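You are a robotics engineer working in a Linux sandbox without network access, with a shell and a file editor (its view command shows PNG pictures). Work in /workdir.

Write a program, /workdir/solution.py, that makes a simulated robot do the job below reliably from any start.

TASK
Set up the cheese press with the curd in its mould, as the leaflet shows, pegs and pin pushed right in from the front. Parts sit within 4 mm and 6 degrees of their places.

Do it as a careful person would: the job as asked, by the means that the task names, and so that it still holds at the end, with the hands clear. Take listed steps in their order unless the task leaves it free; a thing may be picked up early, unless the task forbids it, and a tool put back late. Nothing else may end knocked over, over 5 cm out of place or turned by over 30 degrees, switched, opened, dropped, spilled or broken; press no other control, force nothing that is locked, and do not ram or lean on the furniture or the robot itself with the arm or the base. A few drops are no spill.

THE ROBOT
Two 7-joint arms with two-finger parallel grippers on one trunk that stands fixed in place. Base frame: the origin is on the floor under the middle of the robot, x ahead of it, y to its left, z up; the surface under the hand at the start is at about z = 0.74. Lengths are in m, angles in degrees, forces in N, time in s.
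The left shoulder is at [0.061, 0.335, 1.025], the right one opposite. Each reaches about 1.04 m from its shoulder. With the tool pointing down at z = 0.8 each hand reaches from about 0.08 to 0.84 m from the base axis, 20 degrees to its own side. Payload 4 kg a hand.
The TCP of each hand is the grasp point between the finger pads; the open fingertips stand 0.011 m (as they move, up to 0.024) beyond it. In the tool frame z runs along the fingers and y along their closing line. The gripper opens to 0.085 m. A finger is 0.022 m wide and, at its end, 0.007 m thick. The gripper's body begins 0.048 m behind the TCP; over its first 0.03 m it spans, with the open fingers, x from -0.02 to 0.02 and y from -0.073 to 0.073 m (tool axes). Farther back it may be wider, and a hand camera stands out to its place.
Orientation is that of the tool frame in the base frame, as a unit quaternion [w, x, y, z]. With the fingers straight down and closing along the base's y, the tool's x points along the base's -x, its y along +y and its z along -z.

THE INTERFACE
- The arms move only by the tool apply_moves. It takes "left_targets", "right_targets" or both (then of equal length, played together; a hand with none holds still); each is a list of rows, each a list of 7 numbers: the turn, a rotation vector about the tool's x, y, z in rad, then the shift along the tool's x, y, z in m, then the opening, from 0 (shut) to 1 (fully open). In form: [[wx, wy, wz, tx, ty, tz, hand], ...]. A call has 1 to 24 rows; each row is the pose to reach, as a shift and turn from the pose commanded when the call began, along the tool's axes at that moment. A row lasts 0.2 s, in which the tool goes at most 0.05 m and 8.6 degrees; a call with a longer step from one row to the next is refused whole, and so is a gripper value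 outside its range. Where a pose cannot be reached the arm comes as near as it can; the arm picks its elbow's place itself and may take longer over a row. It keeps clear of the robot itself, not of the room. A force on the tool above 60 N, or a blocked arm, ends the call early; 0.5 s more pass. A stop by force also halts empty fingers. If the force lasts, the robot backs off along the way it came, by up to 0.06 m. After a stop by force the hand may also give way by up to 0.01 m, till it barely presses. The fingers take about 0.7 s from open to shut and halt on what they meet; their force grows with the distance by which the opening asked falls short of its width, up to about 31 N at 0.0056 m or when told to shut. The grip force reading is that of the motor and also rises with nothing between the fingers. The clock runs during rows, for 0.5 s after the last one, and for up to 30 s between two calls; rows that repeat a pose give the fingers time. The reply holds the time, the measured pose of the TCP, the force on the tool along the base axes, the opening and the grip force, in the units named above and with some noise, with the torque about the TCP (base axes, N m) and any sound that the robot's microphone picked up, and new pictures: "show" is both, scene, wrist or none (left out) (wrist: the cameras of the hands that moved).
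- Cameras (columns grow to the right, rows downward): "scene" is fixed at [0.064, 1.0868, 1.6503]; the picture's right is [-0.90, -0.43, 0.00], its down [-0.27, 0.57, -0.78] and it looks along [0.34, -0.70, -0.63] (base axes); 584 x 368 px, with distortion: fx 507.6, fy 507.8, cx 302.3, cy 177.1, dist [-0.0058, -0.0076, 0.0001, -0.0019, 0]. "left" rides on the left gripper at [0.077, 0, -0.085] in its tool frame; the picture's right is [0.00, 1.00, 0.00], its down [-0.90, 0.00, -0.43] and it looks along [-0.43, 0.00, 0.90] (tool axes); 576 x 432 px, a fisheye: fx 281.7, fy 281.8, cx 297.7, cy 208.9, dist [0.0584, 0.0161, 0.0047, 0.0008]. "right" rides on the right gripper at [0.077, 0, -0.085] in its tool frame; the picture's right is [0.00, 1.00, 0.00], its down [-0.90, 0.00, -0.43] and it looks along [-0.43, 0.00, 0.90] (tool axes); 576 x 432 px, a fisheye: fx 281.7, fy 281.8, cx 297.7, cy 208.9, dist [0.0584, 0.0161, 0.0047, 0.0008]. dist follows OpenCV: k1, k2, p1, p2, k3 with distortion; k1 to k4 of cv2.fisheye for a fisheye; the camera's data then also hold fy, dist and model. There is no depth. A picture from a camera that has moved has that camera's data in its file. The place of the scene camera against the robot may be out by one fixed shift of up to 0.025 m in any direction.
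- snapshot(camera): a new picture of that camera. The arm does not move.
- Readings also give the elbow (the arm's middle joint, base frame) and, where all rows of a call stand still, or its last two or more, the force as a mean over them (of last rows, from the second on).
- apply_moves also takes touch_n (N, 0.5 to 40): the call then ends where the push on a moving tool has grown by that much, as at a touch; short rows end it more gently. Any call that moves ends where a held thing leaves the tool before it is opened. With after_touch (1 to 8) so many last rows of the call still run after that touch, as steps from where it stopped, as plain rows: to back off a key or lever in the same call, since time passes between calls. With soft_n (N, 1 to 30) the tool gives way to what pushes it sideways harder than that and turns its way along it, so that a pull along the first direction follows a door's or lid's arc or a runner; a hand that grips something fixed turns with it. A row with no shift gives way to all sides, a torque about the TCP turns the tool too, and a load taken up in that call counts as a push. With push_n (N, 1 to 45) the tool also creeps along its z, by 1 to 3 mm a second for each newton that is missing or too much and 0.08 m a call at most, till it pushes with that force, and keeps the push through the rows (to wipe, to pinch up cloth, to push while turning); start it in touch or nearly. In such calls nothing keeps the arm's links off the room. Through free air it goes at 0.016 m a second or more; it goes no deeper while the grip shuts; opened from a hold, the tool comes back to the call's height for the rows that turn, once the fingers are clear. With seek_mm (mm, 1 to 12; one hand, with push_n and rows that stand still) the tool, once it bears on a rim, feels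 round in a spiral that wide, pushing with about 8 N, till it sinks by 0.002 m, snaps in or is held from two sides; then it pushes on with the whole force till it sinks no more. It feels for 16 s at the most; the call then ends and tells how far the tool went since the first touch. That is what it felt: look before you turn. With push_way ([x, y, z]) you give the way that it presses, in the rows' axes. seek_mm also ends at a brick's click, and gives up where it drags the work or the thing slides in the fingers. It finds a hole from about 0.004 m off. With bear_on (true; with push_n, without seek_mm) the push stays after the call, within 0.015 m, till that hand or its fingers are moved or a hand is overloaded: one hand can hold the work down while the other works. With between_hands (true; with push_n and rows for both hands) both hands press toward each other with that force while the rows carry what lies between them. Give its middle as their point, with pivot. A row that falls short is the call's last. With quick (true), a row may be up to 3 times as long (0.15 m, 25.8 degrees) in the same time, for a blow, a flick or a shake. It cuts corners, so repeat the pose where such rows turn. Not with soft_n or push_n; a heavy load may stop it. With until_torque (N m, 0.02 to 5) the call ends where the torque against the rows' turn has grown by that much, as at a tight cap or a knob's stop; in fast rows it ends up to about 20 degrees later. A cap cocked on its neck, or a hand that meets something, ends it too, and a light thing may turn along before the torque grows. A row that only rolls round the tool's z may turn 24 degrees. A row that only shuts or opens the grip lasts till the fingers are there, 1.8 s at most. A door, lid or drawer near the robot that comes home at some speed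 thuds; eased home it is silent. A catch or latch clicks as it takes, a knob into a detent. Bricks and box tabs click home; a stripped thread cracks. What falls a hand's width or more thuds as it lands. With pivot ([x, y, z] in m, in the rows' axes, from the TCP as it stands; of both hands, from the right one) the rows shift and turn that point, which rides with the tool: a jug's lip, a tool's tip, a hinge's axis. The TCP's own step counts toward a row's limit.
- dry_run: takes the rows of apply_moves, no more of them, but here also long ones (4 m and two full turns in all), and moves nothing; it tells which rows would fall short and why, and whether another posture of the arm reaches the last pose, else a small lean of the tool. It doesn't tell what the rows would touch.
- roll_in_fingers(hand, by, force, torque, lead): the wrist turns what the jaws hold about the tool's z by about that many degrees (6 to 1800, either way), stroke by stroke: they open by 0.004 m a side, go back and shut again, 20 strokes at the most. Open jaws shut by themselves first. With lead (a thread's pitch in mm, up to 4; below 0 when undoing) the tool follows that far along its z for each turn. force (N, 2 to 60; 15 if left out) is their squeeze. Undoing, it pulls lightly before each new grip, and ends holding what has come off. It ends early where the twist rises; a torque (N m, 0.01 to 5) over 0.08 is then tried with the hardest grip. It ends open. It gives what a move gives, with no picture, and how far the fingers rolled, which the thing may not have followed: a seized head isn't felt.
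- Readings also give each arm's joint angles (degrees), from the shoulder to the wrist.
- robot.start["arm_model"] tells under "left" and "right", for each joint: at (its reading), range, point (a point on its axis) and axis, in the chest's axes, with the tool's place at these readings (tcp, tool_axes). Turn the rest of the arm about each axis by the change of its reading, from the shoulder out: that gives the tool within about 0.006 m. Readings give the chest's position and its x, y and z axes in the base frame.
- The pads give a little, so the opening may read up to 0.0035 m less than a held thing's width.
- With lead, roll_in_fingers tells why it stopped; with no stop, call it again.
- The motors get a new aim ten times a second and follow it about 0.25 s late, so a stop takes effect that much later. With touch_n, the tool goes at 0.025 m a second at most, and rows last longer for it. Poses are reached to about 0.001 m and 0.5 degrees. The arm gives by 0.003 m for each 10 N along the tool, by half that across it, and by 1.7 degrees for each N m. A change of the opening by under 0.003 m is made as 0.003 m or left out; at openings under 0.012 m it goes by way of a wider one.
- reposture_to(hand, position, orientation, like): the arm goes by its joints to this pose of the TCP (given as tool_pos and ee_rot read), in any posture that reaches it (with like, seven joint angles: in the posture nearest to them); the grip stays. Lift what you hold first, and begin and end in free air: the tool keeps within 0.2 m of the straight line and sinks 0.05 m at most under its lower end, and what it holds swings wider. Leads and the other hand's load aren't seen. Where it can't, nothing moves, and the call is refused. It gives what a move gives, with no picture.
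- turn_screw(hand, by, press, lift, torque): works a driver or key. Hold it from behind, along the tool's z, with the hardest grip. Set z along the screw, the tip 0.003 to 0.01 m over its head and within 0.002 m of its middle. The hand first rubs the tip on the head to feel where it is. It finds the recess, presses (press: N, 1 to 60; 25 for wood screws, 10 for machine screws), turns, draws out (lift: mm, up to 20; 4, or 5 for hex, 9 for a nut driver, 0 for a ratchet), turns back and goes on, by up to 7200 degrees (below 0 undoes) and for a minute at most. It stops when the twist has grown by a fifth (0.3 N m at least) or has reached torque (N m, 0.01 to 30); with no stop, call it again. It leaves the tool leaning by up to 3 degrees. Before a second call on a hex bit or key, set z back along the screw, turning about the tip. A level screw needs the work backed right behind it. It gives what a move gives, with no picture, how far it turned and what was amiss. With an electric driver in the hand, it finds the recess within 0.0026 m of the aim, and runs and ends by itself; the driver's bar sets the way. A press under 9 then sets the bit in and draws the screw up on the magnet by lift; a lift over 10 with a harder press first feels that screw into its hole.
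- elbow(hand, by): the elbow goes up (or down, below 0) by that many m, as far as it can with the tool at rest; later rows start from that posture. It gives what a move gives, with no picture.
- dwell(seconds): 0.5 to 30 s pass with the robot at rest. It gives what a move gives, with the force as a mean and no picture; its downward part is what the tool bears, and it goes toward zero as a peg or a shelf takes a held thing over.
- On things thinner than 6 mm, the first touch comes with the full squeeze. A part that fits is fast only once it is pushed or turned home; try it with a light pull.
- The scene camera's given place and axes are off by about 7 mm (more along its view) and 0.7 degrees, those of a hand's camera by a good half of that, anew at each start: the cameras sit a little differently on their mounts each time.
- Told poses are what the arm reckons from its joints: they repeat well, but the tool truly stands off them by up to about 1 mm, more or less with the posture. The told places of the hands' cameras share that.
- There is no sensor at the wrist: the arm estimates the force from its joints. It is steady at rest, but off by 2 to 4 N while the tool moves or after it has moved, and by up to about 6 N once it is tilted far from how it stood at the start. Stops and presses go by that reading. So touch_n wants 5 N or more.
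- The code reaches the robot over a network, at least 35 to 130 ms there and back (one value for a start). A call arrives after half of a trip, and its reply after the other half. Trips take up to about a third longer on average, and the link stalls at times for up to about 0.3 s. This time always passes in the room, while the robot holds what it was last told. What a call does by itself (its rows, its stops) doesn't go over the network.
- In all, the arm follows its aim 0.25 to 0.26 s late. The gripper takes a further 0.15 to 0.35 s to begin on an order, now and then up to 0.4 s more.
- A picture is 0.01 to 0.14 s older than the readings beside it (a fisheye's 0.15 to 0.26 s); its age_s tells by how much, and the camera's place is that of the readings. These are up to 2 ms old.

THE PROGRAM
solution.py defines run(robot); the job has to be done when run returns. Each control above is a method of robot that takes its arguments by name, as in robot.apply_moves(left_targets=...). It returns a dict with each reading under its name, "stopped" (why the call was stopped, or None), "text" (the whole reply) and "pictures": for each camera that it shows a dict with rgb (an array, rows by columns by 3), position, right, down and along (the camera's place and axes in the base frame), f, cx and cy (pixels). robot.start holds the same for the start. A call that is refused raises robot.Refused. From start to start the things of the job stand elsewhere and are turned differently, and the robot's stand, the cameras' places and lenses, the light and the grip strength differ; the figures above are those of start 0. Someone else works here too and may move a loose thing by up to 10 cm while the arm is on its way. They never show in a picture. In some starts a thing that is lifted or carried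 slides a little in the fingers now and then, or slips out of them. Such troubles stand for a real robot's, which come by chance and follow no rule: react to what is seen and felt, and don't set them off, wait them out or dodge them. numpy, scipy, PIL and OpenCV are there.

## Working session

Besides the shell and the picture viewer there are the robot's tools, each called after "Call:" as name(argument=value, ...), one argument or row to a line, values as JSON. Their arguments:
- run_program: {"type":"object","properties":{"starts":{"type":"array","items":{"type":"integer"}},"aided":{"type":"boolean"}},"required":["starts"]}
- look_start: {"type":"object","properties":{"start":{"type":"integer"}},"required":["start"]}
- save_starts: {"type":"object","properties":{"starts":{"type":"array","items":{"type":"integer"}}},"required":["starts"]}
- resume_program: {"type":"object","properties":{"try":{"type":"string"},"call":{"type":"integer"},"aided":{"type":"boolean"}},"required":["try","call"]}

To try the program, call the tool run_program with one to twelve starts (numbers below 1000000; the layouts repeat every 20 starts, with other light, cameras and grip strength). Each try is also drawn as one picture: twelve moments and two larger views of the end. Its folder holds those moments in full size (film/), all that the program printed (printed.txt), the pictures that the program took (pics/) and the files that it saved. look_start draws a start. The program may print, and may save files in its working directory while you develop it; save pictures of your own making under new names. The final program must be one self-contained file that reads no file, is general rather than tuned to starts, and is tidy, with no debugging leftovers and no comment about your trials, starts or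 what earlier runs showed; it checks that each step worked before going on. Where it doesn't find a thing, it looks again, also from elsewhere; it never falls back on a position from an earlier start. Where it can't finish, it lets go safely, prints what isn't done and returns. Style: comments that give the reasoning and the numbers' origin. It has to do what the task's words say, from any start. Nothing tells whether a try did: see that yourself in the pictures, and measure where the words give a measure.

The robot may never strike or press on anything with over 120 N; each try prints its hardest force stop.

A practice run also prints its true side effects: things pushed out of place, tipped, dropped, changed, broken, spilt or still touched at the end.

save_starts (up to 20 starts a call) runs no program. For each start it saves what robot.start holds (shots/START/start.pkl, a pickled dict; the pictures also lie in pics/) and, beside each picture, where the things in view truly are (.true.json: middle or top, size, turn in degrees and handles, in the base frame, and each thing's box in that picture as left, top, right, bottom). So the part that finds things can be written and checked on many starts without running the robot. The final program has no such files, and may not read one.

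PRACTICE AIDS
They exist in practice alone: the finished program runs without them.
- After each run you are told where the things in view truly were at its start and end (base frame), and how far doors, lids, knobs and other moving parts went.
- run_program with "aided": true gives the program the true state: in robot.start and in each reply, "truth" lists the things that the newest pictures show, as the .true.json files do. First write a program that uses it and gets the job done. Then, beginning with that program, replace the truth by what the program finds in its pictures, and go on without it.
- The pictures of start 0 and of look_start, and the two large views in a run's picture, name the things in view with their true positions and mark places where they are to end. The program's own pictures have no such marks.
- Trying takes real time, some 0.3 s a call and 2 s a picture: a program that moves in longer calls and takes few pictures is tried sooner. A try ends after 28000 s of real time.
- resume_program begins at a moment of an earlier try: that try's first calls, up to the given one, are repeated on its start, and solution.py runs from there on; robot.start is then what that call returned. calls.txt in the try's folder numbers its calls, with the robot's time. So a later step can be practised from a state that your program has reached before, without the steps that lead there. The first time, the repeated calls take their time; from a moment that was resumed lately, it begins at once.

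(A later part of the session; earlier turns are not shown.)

```bash
cd /workdir; cat src/b_parts.py src/d_find.py
```

```text
# ---------------------------------------------------------------- the hand

DOWN = turn("y", 180)                          # fingers straight down, camera toward the robot
MOUNT = shift(0.077, 0, -0.085) @ turn("y", -25.5) @ turn("z", 90)    # the camera in the tool frame
OPEN = 85.0                                    # mm
PAD = 11.0                                     # half a finger's width, mm


def tip_reach(width):
    """How far the fingertips stand beyond the TCP (mm): they swing on links of 57.5 mm."""
    return 10.8 + np.sqrt(57.5 ** 2 - (37 - (OPEN - width) / 2) ** 2) - 44


def link(start, end, half_width, half_thickness):
    """A bar of the finger linkage between two points (y, z) of the tool frame."""
    dy, dz = np.subtract(end, start)
    T = shift(0, *np.array(start) * MM) @ turn("x", np.degrees(np.arctan2(dz, dy)))
    return Box((-half_width, half_width), (-3, np.hypot(dy, dz) + 3), (-half_thickness, half_thickness), T=T)


@lru_cache(maxsize=None)
def hand_shapes(width, grown=0.0):
    """The fingertips and the rest of the hand at an opening (mm), as measured in pictures of
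    one hand taken by the other. A `grown` hand is the one that its own camera sees."""
    y, tip, g = width / 2, tip_reach(width), grown
    knuckle = np.interp(width, (0, OPEN), (55, 62)), np.interp(width, (0, OPEN), (-62, -88))
    tips, rest = [], [Box((-19 - g, 19 + g), (-20, 20), (-100, -47 + g)),         # palm
                      Box((-19, 19), (-40, 40), (-100, -65))]
    if not grown:
        rest += [Lathe([(0, -360), (52, -360), (52, -260), (39, -150), (38, -97), (0, -97)]),    # wrist
                 Box((-55, -30), (-19, 19), (-121, -80)),                         # cable housing
                 Box((35, 81), (-47, 47), (-160, -134)),                          # the arm's sensor head
                 Box((38, 99), (-16, 16), (-122, -80))]                           # camera and bracket
    for s in (-1, 1):
        tips += [Box((-PAD - g, PAD + g), (s * (y - g / 2), s * (y + 7 + g)), (tip - 38, tip + g)),
                 Box((-8 - g, 8 + g), (s * (y + 6), s * (y + 11.5 + g)), (tip - 38, tip - 7 + g))]
        rest += [Box((-14 - g, 14 + g), (s * (y + 2 - g), s * (y + 32 + g)), (tip - 52, tip - 37 + g)),
                 link((s * (y + 25), tip - 46), (s * knuckle[0], knuckle[1]), 14 + g, 7 + g),
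                 link((s * knuckle[0], knuckle[1]), (s * 30, -84), 14, 7),
                 link((s * (y + 8), tip - 45), (s * 13, -76), 19.5 + g, 6.5 + g)]
    return Shape(tips), Shape(rest)


# The open finger pads: a target for the camera that is fixed in the tool frame.
PADS = Shape([Box((-10.9, 10.9), (s * 42.57, s * 49.15), (-26.3, 10.9)) for s in (-1, 1)])


class Grasp:
    """The hand's pose in a part's frame (or in `base`), closing along its y.

    The point (x, z) lies on the pads' middle line, `depth` from their tips (all in mm). With
    `lean` the wrist moves toward -x; the camera is on the -x side, or with `flip` on the +x side."""

    def __init__(self, width, x, z, lean=0, flip=False, depth=0, base=np.eye(4), cost=0.0):
        self.T = base @ at(x, 0, z) @ turn("y", -lean) @ turn("z", 180 * flip) @ DOWN @ at(z=depth - tip_reach(width))
        self.width, self.cost = width, cost


def top_grasp(width, x, z, lean=0, flip=False, base=np.eye(4), cost=0.0):
    """A grasp from above, with the fingertips' lowest corners at the height z."""
    return Grasp(width, x, z + PAD * abs(np.sin(np.radians(lean))), lean, flip, 0, base, cost + abs(lean) / 25)


def round_grasps(width, z):
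    """Across an upright round part. A leaning pad is moved on, so that its low corner stays near the part."""
    return [top_grasp(width, 5 if lean else 0, z, lean, flip)
            for lean, flip in ((0, False), (18, False), (18, True), (35, True))]


def slanted_grasps(width, z, depth, leans=(45, 135), x=0):
    """Grasps that serve both while a part stands and while it lies, to turn it from one to the other."""
    return [Grasp(width, x, z, lean, flip, depth, cost=2.5) for lean in leans for flip in (False, True)]


# ---------------------------------------------------------------- the press and its parts
# All sizes are in mm and were measured by fitting these shapes to close-up pictures.
# In the frame's axes x runs to the right (seen from the front), y to the back and z up
# from the table, with the origin under the middle of the base.

MID_X, MID_Y = -55.05, 32.65                   # the middle of the platform
POSTS = MID_X - 75, MID_X + 75                 # the tall post and the short one
BASE_Z, PLATFORM_Z, SHOULDER_Z, PEG_Z, PIN_Z = 18.8, 52.6, 159.5, 179.7, 221.9
SPIKE_X = 270.0                                # from the lever's pivot to the spike for the weights


def frame_shape():
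    solids = [Box((-164.8, 164.8), (-97.35, 97.35), (0, BASE_Z), True, 1.6),
              Box((MID_X - 57.7, MID_X + 57.7), (MID_Y - 58, MID_Y + 58), (BASE_Z, PLATFORM_Z), False, 0.5),
              Lathe([(28.75, BASE_Z, 0), (28.75, 24.7), (23.4, 24.7), (23.4, BASE_Z, 0)], (MID_X, -59.1, 0))]
    marks, cleat = [], ((PLATFORM_Z, 58.1), False, 0.75)
    for s, x, top, holes in ((-1, POSTS[0], 236, (PEG_Z, PIN_Z)), (1, POSTS[1], 208.7, (PEG_Z,))):
        # A post, its tenon, and the flat of the tenon's chamfered top.
        for half_x, half_y, z, bevel in ((13.15, 17, (BASE_Z, SHOULDER_Z), 2.4), (7, 7, (SHOULDER_Z, top - 4.4), 0.3),
                                         (4.1, 4.1, (top - 0.5, top), 0)):
            solids.append(Box((x - half_x, x + half_x), (MID_Y - half_y, MID_Y + half_y), z, False, bevel))
        solids.append(Box((MID_X + s * 50.35, MID_X + s * 57.2), (MID_Y - 30.15, MID_Y + 30.15), *cleat))
        for t in (-1, 1):
            solids.append(Box((MID_X + s * 20.5, MID_X + s * 44.55), (MID_Y + t * 50.35, MID_Y + t * 57.2), *cleat))
            marks += [round_hole(3.4, (x, MID_Y + t * 7, z), "y") for z in holes]
    return Shape(solids, marks)


def pot_shape(foot, rim, bore, height, floor, floor_z):
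    return Shape([Lathe([(0, 0), (foot, 0), (rim, height), (bore, height), (floor, floor_z), (0, floor_z)])])


def pan_shape():
    out, inner, wall = 48.8, 45.9, (3.2, 16)
    solids = [Box((-out, out), (-out, out), (0, 3.2)), Box((-out, out), (inner, out), wall, False)]
    for s in (-1, 1):
        solids += [Box((s * inner, s * out), (-out, out), wall, False),
                   Box((s * 6.8, s * out), (-out, -inner), wall, False),
                   Box((s * 6.8, s * 8.7), (-77.4, -out), (0, 8.8))]            # the spout's cheeks
        solids += [Lathe([(3, 3.2), (1.5, 9, 0), (0, 9)], (s * 29.2, t * 29.2, 0)) for t in (-1, 1)]
    return Shape(solids)


def curd_shape(width=53.2):
    """The curd is soft: the fingers flatten all of it to their opening."""
    return Shape([Lathe([(0, 0), (24, 0, 0), (26.6, 4.5), (26.6, 28, 0), (25.7, 32), (0, 33.5)], squash=width / 53.2)])


def peg_shape(head, half, bevel, radius, length):
    """Along x, with the origin where the shaft leaves the head."""
    return Shape([Box((-head, 0), (-half, half), (-half, half), True, bevel),
                  Lathe([(radius, 0, 0), (radius, length - 3.2, 0), (1.1, length), (0, length)], axis="x")])


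def lever_shape():
    """Along x, with the origin under the pivot."""
    solids = [Box((16.1, 292), (-7.55, 7.55), (0, 19.3), True, 0.3),
              Lathe([(0, 19.3), (14.9, 19.3), (14.9, 22.2), (3.2, 22.2, 0), (3.2, 60, 0), (1.5, 63.3), (0, 63.3)],
                    (SPIKE_X, 0, 0))]
    solids += [Box((-12.9, 40), (s * 7.55, s * 13.6), (0, 19.3), True, 0.3) for s in (-1, 1)]
    return Shape(solids, [round_hole(3.5, (0, y, 10), "y") for y in (-13.6, -7.55, 7.55, 13.6)])


def weight_shape(radius, height):
    return Shape([Lathe([(4.1, 0, 0), (radius, 0), (radius, height), (4.1, height), (4.1, 0, 0)])])


class Kind:
    """What is known of a part beforehand.

    `seat` is its pose in the frame of the part it goes `on`; it gets there along `way` (in its
    own axes) from `travel` mm off. `alike` lists the turns that leave it the same, `rests` the ways
    in which it can lie on the table, the usual one first. At its seat the fingertips have to stay
    `rim` mm behind its origin. It is pushed up to `push` mm past its seat, to be sure that it is home.
    A part that fits tightly `binds` so many mm short of its seat, and has a `backing`: a face of the
    press, so many mm on, to squeeze it against. In its seat a part has the `play` given (mm, degrees)."""

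    def __init__(self, name, shape, colour, on=None, seat=None, travel=0, grasps=(), alike=np.eye(4)[None],
                 rests=(np.eye(4),), way=(0, 0, -1), rim=1.5, push=1.0, binds=0, backing=0, yaws=(0, 360),
                 play=(0.7, 0.7, 0.3, 0.2, 0.2, 0.5)):
        self.name, self.shape, self.colour, self.on, self.seat = name, shape, colour, on, seat
        self.travel, self.grasps, self.alike, self.way = travel, grasps, alike, np.array(way, float)
        self.rests = [shift(z=-carry(T, shape.corners)[:, 2].min()) @ T for T in rests]
        self.rim, self.push, self.binds, self.backing, self.yaws, self.play = rim, push, binds, backing, yaws, play
        self.round = alike is ROUND
        self.span = backing - shape.lo[0] / MM         # from the backing to the end of the head, once it is home

    def stands(self, T):
        """Whether a round part has its axis upright, so that its yaw means nothing."""
        return self.round and abs(T[2, 2]) > 0.99


def tipped(*angles):
    return [turn("y", a) for a in angles]


# Colours are ranges of lightness, redness, yellowness and contrast: see View.tints.
ANY, NEUTRAL = (-9, 9), (-0.05, 0.08)
WOOD = (-0.8, 0.6), (0.11, 0.28), (0.16, 0.4), ANY
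BRASS = ANY, (0.06, 0.4), (0.38, 9), ANY
YELLOW = ANY, (0.08, 0.4), (0.6, 9), ANY
CREAM = (-0.35, 9), (-0.02, 0.115), (0.14, 0.4), ANY
TAN = ANY, (0, 0.22), (0.14, 0.7), ANY         # cream in the liner's yellow light
BROWN = (-1.3, -0.22), (0.08, 0.4), (0.02, 0.24), ANY
BLUE = ANY, (-9, 0), (-9, -0.11), ANY
RED = ANY, (0.45, 9), ANY, ANY
GREEN = ANY, (-9, -0.08), (0.07, 9), ANY
BLACK = (-9, -0.45), NEUTRAL, NEUTRAL, ANY
WHITE = (0.1, 9), NEUTRAL, (-0.03, 0.11), (0.04, 9)    # unlike the wall, it has detail
STEEL = ANY, NEUTRAL, NEUTRAL, (0.06, 9)       # as grey as the table: only its edges show

ROUND = np.array([turn("z", a) for a in range(0, 360, 15)])
# A peg may be rolled by half of the 6 degrees allowed, which adds 15 mm to the arm's reach.
SQUARE = np.array([turn("x", a + roll) for a in range(0, 360, 90) for roll in (0, -3, 3)])
BOTH_WAYS = (False, True)

# The pads stay 2.5 mm behind the head's face, so that the head, not a finger, meets the wood.
PEG_GRASPS = [top_grasp(14, -2.5 - PAD * np.cos(np.radians(lean)), -5, lean, flip, cost=cost)
              for lean, flip, cost in ((0, False, 0.9), (15, False, 0), (30, False, 0),
                                       (30, True, 0.8), (45, True, 0.8), (60, True, 0.8), (0, True, 5), (15, True, 3))]
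PEG_GRASPS += slanted_grasps(14, 3, 0, [-45, -25], x=-10)
PEG_SHAPE = peg_shape(19.7, 6.92, 1.4, 2.93, 35.8)

# A part that has been dropped may lie on its side, tipped by 90 degrees less its taper, or upside down.
FRAME = Kind("frame", frame_shape(), WOOD)
CUP = Kind("whey cup", pot_shape(21.8, 25.7, 22.7, 31, 19.5, 3.9), BLUE, "frame", at(MID_X, -59.1, 19.8), 14,
           round_grasps(51.5, 11) + slanted_grasps(50, 17, 8), ROUND, tipped(0, 82.8, 180), rim=6.5)
# Too wide for the jaws, the pan is taken by its back wall, between the two cleats there.
PAN = Kind("drip pan", pan_shape(), STEEL, "frame", at(MID_X, MID_Y, 53.4), 13,
           [top_grasp(3, 0, 5, lean, flip, at(y=47.4)) for lean in (0, -18, 18) for flip in BOTH_WAYS])
MOULD = Kind("mould", pot_shape(34.7, 37.7, 34.2, 50, 31.4, 5), WHITE, "drip pan", at(z=4), 20,
             round_grasps(75.5, 30) + slanted_grasps(74, 25, 8), ROUND, tipped(0, 86.6, 180), rim=14)
# The fingers fit neither between liner and mould nor between curd and liner: they stop above the
# rim, and the part sinks the rest of the way.
LINER = Kind("liner", pot_shape(30.2, 33.9, 30.7, 58, 28.4, 3.5), YELLOW, "mould", at(z=4.3), 53,
             round_grasps(68, 44) + slanted_grasps(66, 29, 8), ROUND, tipped(0, 86.4, 180), rim=47.7)
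CURD = Kind("curd", curd_shape(), CREAM, "liner", at(z=4), 64,
            round_grasps(53, 9) + slanted_grasps(53, 19, 10, [45]), ROUND, tipped(0, 90), rim=57)
FOLLOWER = Kind("follower", Shape([Lathe([(0, 0), (27.85, 0), (27.85, 6.5), (13.2, 6.5, 0), (13.2, 33.1),
                                          (11.1, 33.1), (8.65, 28.7), (0, 28.7)])]), RED, "liner", at(z=38.2), 28,
                round_grasps(26, 16) + slanted_grasps(26, 24, 3, [60]) + slanted_grasps(55.5, 3, 8, [150]),
                ROUND, tipped(0, 118.8, 180), rim=12, push=0.5)
BAR = Kind("guide bar", Shape([Box((-96.7, 96.7), (-16.95, 16.95), (-8, 8))],
                              [hole for z in (-8, 8) for hole in (round_hole(8.65, (0, 0, z)),
                                                                  square_hole(7.6, (-75, 0, z)),
                                                                  square_hole(7.6, (75, 0, z)))]), WOOD,
           "frame", at(MID_X, MID_Y, SHOULDER_Z + 8), 84,
           [top_grasp(34, 0, -5.5, lean) for lean in (0, -18, 18, -35)],
           np.array([turn("z", a) @ turn("x", b) for a in (0, 180) for b in (0, 180)]), rim=-20)
# A peg is home when its head meets the guide bar's front.
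PEGS = [Kind(name, PEG_SHAPE, BROWN, "frame", at(x, MID_Y - 17.2, PEG_Z) @ turn("z", 90), 34,
             PEG_GRASPS, SQUARE, tipped(0, -90), way=(1, 0, 0), rim=-15, binds=22.8, backing=34.2)
        for name, x in zip(("left peg", "right peg"), POSTS)]
# It stands on its head. Taken by the shaft it is laid down, and then taken up by the head.
PLUNGER = Kind("plunger", Shape([Lathe([(0, 0), (6.6, 0), (8, 2.3, 0), (8, 69.4, 0), (14.95, 69.4), (14.95, 82),
                                        (0, 82)])]), WOOD, "guide bar", at(z=-38), 53,
               slanted_grasps(16, 45, 4, (125, 135, 145)) + slanted_grasps(30, 76, 7, (35, 45, 55)),
               ROUND, tipped(180, 84.2))
# Until it is pinned, the lever rests on the plunger and the short post, with its fork 2 mm high.
PINNED = at(POSTS[0], MID_Y, PIN_Z - 10) @ turn("y", 0.7)
LEVER = Kind("lever", lever_shape(), WOOD, "frame", at(POSTS[0], MID_Y, PIN_Z - 8) @ turn("y", 1.9), 30,
             [top_grasp(15, 110, 3, lean, flip, cost=1.5 * flip) for lean in (0, -18, 18, -35) for flip in BOTH_WAYS],
             rim=-20, push=0, play=(1.2, 0.25, 1, 0.3, 0.6, 0.5))
PIN = Kind("pivot pin", peg_shape(20.3, 6.8, 1.0, 3.0, 38.4), BRASS, "lever", at(0, -13.9, 10) @ turn("z", 90), 46,
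           PEG_GRASPS, SQUARE, tipped(0, -90), way=(1, 0, 0), rim=-15, binds=35.3, backing=27.5)
# The weights are let go just above their seats, since a push there would tip the press.
LARGE = Kind("large weight", weight_shape(23.6, 15.5), BLACK, "lever", at(SPIKE_X, 0, 22.3), 48,
             round_grasps(47.5, 2.5), ROUND, push=-1)
SMALL = Kind("small weight", weight_shape(16.6, 13.5), BRASS, "lever", at(SPIKE_X, 0, 38.3), 32,
             round_grasps(33.5, 2.5), ROUND, push=-1)
STEPS = [CUP, PAN, MOULD, LINER, CURD, FOLLOWER, BAR, *PEGS, PLUNGER, LEVER, PIN, LARGE, SMALL]

# Things that are only in the way. The leaflet, an A3 sheet, faces the robot and leans back by 27 degrees.
SAUCER = Kind("saucer", Shape([Lathe([(0, 0), (30, 0, 0), (42.7, 8.5), (30, 4, 0), (0, 4)])]), GREEN, alike=ROUND)
LEAFLET = Kind("leaflet", Shape([Box((-210, 210), (0, 2), (0, 297), T=turn("x", -27))]), WHITE, yaws=(-130, -45))


# ---------------------------------------------------------------- finding things on the table

TABLE_AREA = np.array([(0.14, -0.78), (1.0, 0.78)])    # corners (x, y) of the area that is searched
SURE = 0.4             # edge support: a true match has 0.5 to 0.9, a chance one stays under 0.35


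def guesses(views, kind, rest, others, area, count):
    """Likely poses of a part that lies on the table in a given way.

    The pictures' likeness to its colour is mapped onto level planes, and the part's slices
    at these heights are matched against the maps at every turn."""
    skin = carry(rest, kind.shape.skin)
    middle = np.r_[(skin[:, :2].min(axis=0) + skin[:, :2].max(axis=0)) / 2, 0]
    skin = skin - middle
    cell = np.clip(np.ptp(skin[:, :2], axis=0).min() / 8, 2 * MM, 5 * MM)
    xs, ys = np.meshgrid(*[np.arange(low, high, cell) for low, high in area.T], indexing="ij")
    masks = [cv2.resize(view.open_rays(others).astype(np.float32).reshape(-1, view.rgb.shape[1] // COARSE),
                        view.rgb.shape[1::-1]) for view in views]
    images = [np.dstack([view.likeness(kind.colour) * mask, mask]) for view, mask in zip(views, masks)]
    levels = (skin[:, 2] + MM) // (36 * MM)
    slices = [skin[levels == level] for level in np.unique(levels)]
    maps = []
    for points in slices:
        plane = np.dstack([xs, ys, np.full(xs.shape, TABLE_Z + points[:, 2].mean())])
        total = sum(cv2.remap(image, view.project(np.float32(carry(view.pose_of(None), plane))), None,
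                              cv2.INTER_LINEAR) for view, image in zip(views, images))
        maps.append(total[..., 0] / (total[..., 1] + 0.2))

    half = int(length(skin[:, :2]).max() / cell) + 6
    bins = (np.arange(-half, half + 2) - 0.5) * cell
    peaks = []
    for yaw in [0] if kind.stands(rest) else range(*kind.yaws, 5 if half > 25 else 10):
        score = 0
        for k, (points, likeness) in enumerate(zip(slices, maps)):
            kernel = np.histogram2d(*carry(turn("z", yaw), points)[:, :2].T, bins)[0].astype(np.float32) / len(skin)
            if k == 0:                                 # round its foot, the colour has to end
                solid = cv2.dilate((kernel > 0).astype(np.float32), np.ones((3, 3)))
                ring = cv2.dilate(solid, np.ones((7, 7))) - solid
                kernel -= 0.7 * kernel.sum() * ring / ring.sum()
            score = score + cv2.filter2D(likeness, -1, kernel, borderType=cv2.BORDER_CONSTANT)
        tops = np.flatnonzero((score == cv2.dilate(score, np.ones((7, 7)))) & (score > 0.04))
        peaks += [(score.flat[i], xs.flat[i], ys.flat[i], yaw) for i in tops[np.argsort(-score.flat[tops])[:count]]]
    kept = []
    for score, x, y, yaw in sorted(peaks, reverse=True):
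        if all(np.hypot(x - a, y - b) > 5 * cell or abs((yaw - c + 180) % 360 - 180) > 25 for _, a, b, c in kept):
            kept.append((score, x, y, yaw))
            if len(kept) == count:
                break
    return [shift(x, y, TABLE_Z) @ turn("z", yaw) @ shift(*-middle) @ rest
            for score, x, y, yaw in kept if score > 0.4 * kept[0][0]]


def paint(views, body, others, colour=None):
    """The share of a body's visible surface that has its own colour, or the one given."""
    skin, values = body.shape.skin[::len(body.shape.skin) // 200 + 1], [np.zeros(3)]
    for view in views:
        points = carry(view.pose_of(body), skin)
        u, v = view.project(points[view.unhidden(points, [body, *others])]).round().astype(int).T
        values.append(view.likeness(colour or body.kind.colour, (v, u)))
    return np.concatenate(values).mean()


def clashes(body, others):
    """Whether a good part of a body lies inside another one, as when one peg is found twice."""
    skin = carry(body.world, body.shape.skin)
    return any((b.shape.distances(carry(inv(b.world), skin), 2 * MM) < MM).mean() > 0.4 for b in others)


def on_table(body, slide, turning, lift=0.0):
    """The spread of a thing that rests on the table (mm, degrees, mm)."""
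    turning = 0 if body.kind.stands(body.world) else turning
    return spread_in(np.eye(4), body.world, spread(slide, slide, lift, 0, 0, turning))


def seeing(views, body, others):
    """The nearest few pictures that show a fair part of a body."""
    views = [v for v in views if v.shown(body, others) > 0.3]
    return sorted(views, key=lambda v: length(carry(v.pose_of(body), body.shape.middle)))[:5]


def find(views, kind, others, area=TABLE_AREA, rests=None):
    """The part as a body lying on the table, or None if nothing in the pictures matches it well."""
    best, best_score, size = None, 0, kind.shape.radius / MM
    for rest in rests or kind.rests[:1]:
        for T in guesses(views, kind, rest, others, area, 3 if kind.round else 6):
            body = Body(kind.shape, T, None, kind)
            seen = seeing(views, body, others)
            lock_on(seen, body, on_table(body, 7 + size / 12, min(25, 1200 / size)), others)
            lift = 3 if kind is CURD else 0.5          # the curd may lie on the saucer
            fit([(v, body) for v in seen], {body: on_table(body, 3, 3, lift)}, others, (4, 3, 2, 2))
            edges, colour = support(seen, body, others), paint(seen, body, others)
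            if edges > SURE and colour > 0.25 and edges * colour ** 0.3 > best_score and not clashes(body, others):
                best, best_score = body, edges * colour ** 0.3
    return best
```

```bash
cd /workdir; export OMP_NUM_THREADS=1 OPENBLAS_NUM_THREADS=1 PYTHONPATH=$PYTHONPATH:/workdir:/workdir/tmp; cp -r src tmp/src_ctx9a; cat ed.py; cat hooks/log.py hooks/few.py; cat build.py; ls hooks; ls runs | tail -5
```

```text
def sub(path, old, new, count=1):
    path='/workdir/src/'+next(f for f in __import__('os').listdir('/workdir/src') if f.startswith(path)) if '/' not in path else path
    s=open(path).read(); assert old in s, (path, old); open(path,'w').write(s.replace(old,new,count))


# ======================= development hook: logging and checkpoints
import pickle, time, traceback, base64, zlib
np.set_printoptions(precision=1, suppress=True, linewidth=200)
_ALL = {k.name: k for k in [FRAME, SAUCER, LEAFLET] + STEPS}
_LOG, _CALLS, _T0 = [], [0], time.time()


def _state(f):
    def pname(p):
        return None if p is None else p.kind.name if p.kind else next(a.side for a in f.arms if a.hand is p)
    return dict(things={k.name: (b.T.copy(), pname(b.parent)) for k, b in f.things.items()},
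                arms={a.side: dict(mount=a.mount.T.copy(), hand=a.hand.T.copy(), aim=a.aim.copy(), opening=a.opening,
                                   width=a.width, hold=a.hold, held=a.held and a.held.kind.name,
                                   grasp=a.grasp and dict(a.grasp.__dict__)) for a in f.arms})


def _restore(f, s):
    f.things = {_ALL[n]: Body(_ALL[n].shape, T, None, _ALL[n]) for n, (T, p) in s['things'].items()}
    hands = {a.side: a.hand for a in f.arms}
    for n, (T, p) in s['things'].items():
        f.things[_ALL[n]].parent = hands.get(p) or (f.things[_ALL[p]] if p else None)
    for a in f.arms:
        d = s['arms'][a.side]
        a.mount.T, a.hand.T, a.aim, a.opening, a.width = d['mount'], d['hand'], d['aim'], d['opening'], d['width']
        a.hold = d.get('hold')
        a.held = d['held'] and f.things[_ALL[d['held']]]
        if d['grasp']:
            a.grasp = Grasp.__new__(Grasp); a.grasp.__dict__.update(d['grasp'])


class _Robot:
    def __init__(self, robot, start):
        self._r, self.start, self.Refused = robot, start, robot.Refused
        self.trace = open('trace.txt', 'w')

    def __getattr__(self, name):
        def call(**kw):
            _CALLS[0] += 1
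            r = getattr(self._r, name)(**kw)
            side = 'left' if 'left_targets' in kw else 'right' if 'right_targets' in kw else kw.get('hand')
            if name == 'dry_run':
                if 'fall short' in r['text']:
                    print(_CALLS[0], 'dry', r['text'][:300], file=self.trace)
            elif side:
                rows = kw.get(side + '_targets', [[0] * 7])
                who = '<'.join(fr.name for fr in traceback.extract_stack()[-3:-7:-1])
                print(_CALLS[0], f"t={r['time_s']:.0f}", side[0], who, len(rows), np.array(rows[-1][3:6]) * 1e3,
                      {k: v for k, v in kw.items() if 'targets' not in k} or '', 'pos', np.array(r[side + '_tool_pos']) * 1e3, 'F', r[side + '_force'],
                      'w', round(r[side + '_grip_width'] * 1e3, 1), 'g', r[side + '_grasp_force'], r['stopped'] or '',
                      [l for l in r['text'].splitlines() if 'sound' in l.lower() or 'hear' in l.lower()] or '', file=self.trace, flush=True)
            return r
        return call


_FITTER = []
_init, _armlook = Fitter.__init__, Arm.look


def _finit(self, robot):
    _init(self, robot); _FITTER.append(self)


def _look(arm):
    f = _FITTER[0]
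    if _LOG and 'after' not in _LOG[-1]:
        _LOG[-1]['after'] = _state(f)
    view = _armlook(arm)
    pic = dict(arm.reply['pictures'][arm.side]); pic['rgb'] = cv2.imencode('.png', np.asarray(pic['rgb']))[1]
    _LOG.append(dict(call=_CALLS[0], side=arm.side, pic=pic, before=_state(f), who='<'.join(fr.name for fr in traceback.extract_stack()[-2:-6:-1] if fr.name != 'look'),
                     step=_STEP[0], reply={k: v for k, v in arm.reply.items() if k != 'pictures'}))
    return view


_follow = Arm.follow


def _afollow(arm, poses, **o):
    if _LOG and 'after' not in _LOG[-1]:
        _LOG[-1]['after'] = _state(_FITTER[0])
    r = _follow(arm, poses, **o)
    if r and 'fell short' in r:
        print('SHORT', arm.reply['text'][:420], '...', arm.reply[arm.side + '_joint angles'], poses[-1][:3, 3] * 1e3)
    return r


_STEP, _MARKS, _fit_part = ['survey'], {}, Fitter.fit_part


def _fit(self, kind, *a):
    _STEP[0] = kind.name
    _MARKS.setdefault(kind.name, (_CALLS[0], _state(self)))
    print(f'\n[{kind.name} c{_CALLS[0]} L{len(_LOG)}]', end=' ')
    return _fit_part(self, kind, *a)


def _six(T):
    return '(' + ' '.join(f'{v:.1f}' for v in twist(T) * [1e3, 1e3, 1e3, 57.3, 57.3, 57.3]).replace('-0.0', '0').replace('0.0', '0') + ')'


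_take, _hold, _seen, _insert = Fitter.take, Watcher.check_hold, Watcher.seen_at, Fitter.slide_in


def _dtake(self, arm, body, grasp):
    print(f'{arm.side[0]}{body.kind.grasps.index(grasp)}', end=' ')
    return _take(self, arm, body, grasp)


def _dhold(self, arm, view, hidden=False):
    body, before = arm.held, arm.hold
    try:
        _hold(self, arm, view, hidden)
    finally:
        s = support([view], body, self.bodies(body))
        c = np.array([0, 0, 0.012]); D = body.T @ inv(before); D[:3, 3] = carry(D, c) - c
        if arm.hold is not before or s < 0.45 or length(D[:3, 3]) > 0.001:
            print(f"L{len(_LOG) - 1}{'SLID' if arm.hold is not before else 'hold'}{_six(D)}{s:.2f}", end=' ')


def _dseen(self, views, body, place):
    ok = _seen(self, views, body, place)
    o = self.bodies(body)
    if not ok and 'locate' in [fr.name for fr in traceback.extract_stack()]: return ok
    print(f"seen{'' if ok else '-NOT'}{_six(inv(place.T) @ body.T)}{support(views, body, o):.2f}/{paint(views, body, o):.2f}", end=' ')
    return ok


def _dinsert(self, arm, place, nudge):
    ok = _insert(self, arm, place, nudge)
    print(f"in{'' if ok else '-NOT'}:{(place.tool(arm.held, 0) - arm.hand.T)[:3, 3] @ place.way * 1e3:.1f}", end=' ')
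    return ok


_push_in = Fitter.push_in
def _dpush(self, arm, place, aside):
    f = self.things[FRAME]; T0 = f.T; h = self.other(arm)
    ok = _push_in(self, arm, place, aside)
    print(f"hold{carry(inv(f.T), h.hand.T[:3, 3])[:2] * 1e3}{angle_between(h.hand.T[:3, 2], -UP):.0f}deg F{h.force} push{'' if ok else '-NOT'}:{place.short(arm.held) * 1e3:.1f} frame{_six(inv(T0) @ f.T)}", end=' ')
    return ok


_cp = Watcher.check_push
def _dcp(self, arm, view):
    b = _cp(self, arm, view)
    if b: print(f'BACK{b * 1e3:.0f}', end=' ')
    return b
Watcher.check_push = _dcp
_search = Watcher.search
def _dsearch(self, kind):
    print(f'SEARCH@L{len(_LOG)}', end=' '); _search(self, kind); b = self.things[kind]
    print(f'found{carry(b.world, b.shape.middle) * 1e3}tilt{angle_between(b.world[:3, 2], UP):.0f}', end=' ')
Watcher.search = _dsearch
Fitter.take, Watcher.check_hold, Watcher.seen_at, Fitter.slide_in, Fitter.push_in = _dtake, _dhold, _dseen, _dinsert, _dpush
Fitter.__init__, Arm.look, Arm.follow, Fitter.fit_part = _finit, _look, _afollow, _fit
_run = run
RESUME = None


def run(robot):
    start = dict(robot.start)
    if RESUME:
        first, _CALLS[0], name, state, last = min(pickle.loads(zlib.decompress(base64.b64decode(RESUME))),
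            key=lambda e: sum(length(e[3]['arms'][s]['hand'][:3, 3] - start[s + '_tool_pos']) for s in HANDS))
        if last:
            del STEPS[1 + next(i for i, k in enumerate(STEPS) if k.name.startswith(last)):]
        start = {**first, **start, 'pictures': {s: dict(p, rgb=np.zeros((432, 576, 3), np.uint8)) for s, p in first['pictures'].items()}}
        Fitter.survey = lambda self: _restore(self, state)
        del STEPS[:[k.name for k in STEPS].index(name)]
    try:
        _run(_Robot(robot, start))
    except SystemExit:
        pass
    except Exception:
        print(" < ".join(f"{f.name}:{f.lineno}" for f in traceback.extract_tb(__import__("sys").exc_info()[2])[::-1]))
        print(traceback.format_exc().splitlines()[-1])
    finally:
        if _LOG and 'after' not in _LOG[-1]:
            _LOG[-1]['after'] = _state(_FITTER[0])
        start['pictures'] = {s: dict(p, rgb=cv2.imencode('.png', np.asarray(p['rgb']))[1]) for s, p in start['pictures'].items() if s != 'scene'}
        pickle.dump(dict(start=start, log=_LOG, marks=_MARKS, end=_state(_FITTER[0])), open('log.pkl', 'wb'))
        print(f'\n[end call {_CALLS[0]} {time.time() - _T0:.0f}s]')

_advance, _N = Fitter.advance, {}
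def _few(self, kind):
    _N[kind] = _N.get(kind, 0) + 1
    if _N[kind] > 7:
        raise SystemExit
    return _advance(self, kind)
Fitter.advance = _few
"""python3 build.py [hook.py ...] [-o out]: concatenates src/*.py (and dev hooks) into solution.py"""
import glob, sys
args=sys.argv[1:]; out='solution.py'
if '-o' in args: k=args.index('-o'); out=args[k+1]; del args[k:k+2]
text=''.join(open(f).read() for f in sorted(glob.glob('/workdir/src/*.py'))+args)
exec(compile(text,out,'exec'),{'__name__':'check'}); open('/workdir/'+out,'w').write(text); print(out,len(text.splitlines()),'lines')
creep.py
curd.py
few.py
log.py
resume.py
squeeze.py
survey0.py
track.py
045_start56
045_start57
046_start57
047_start50
048_start51
```

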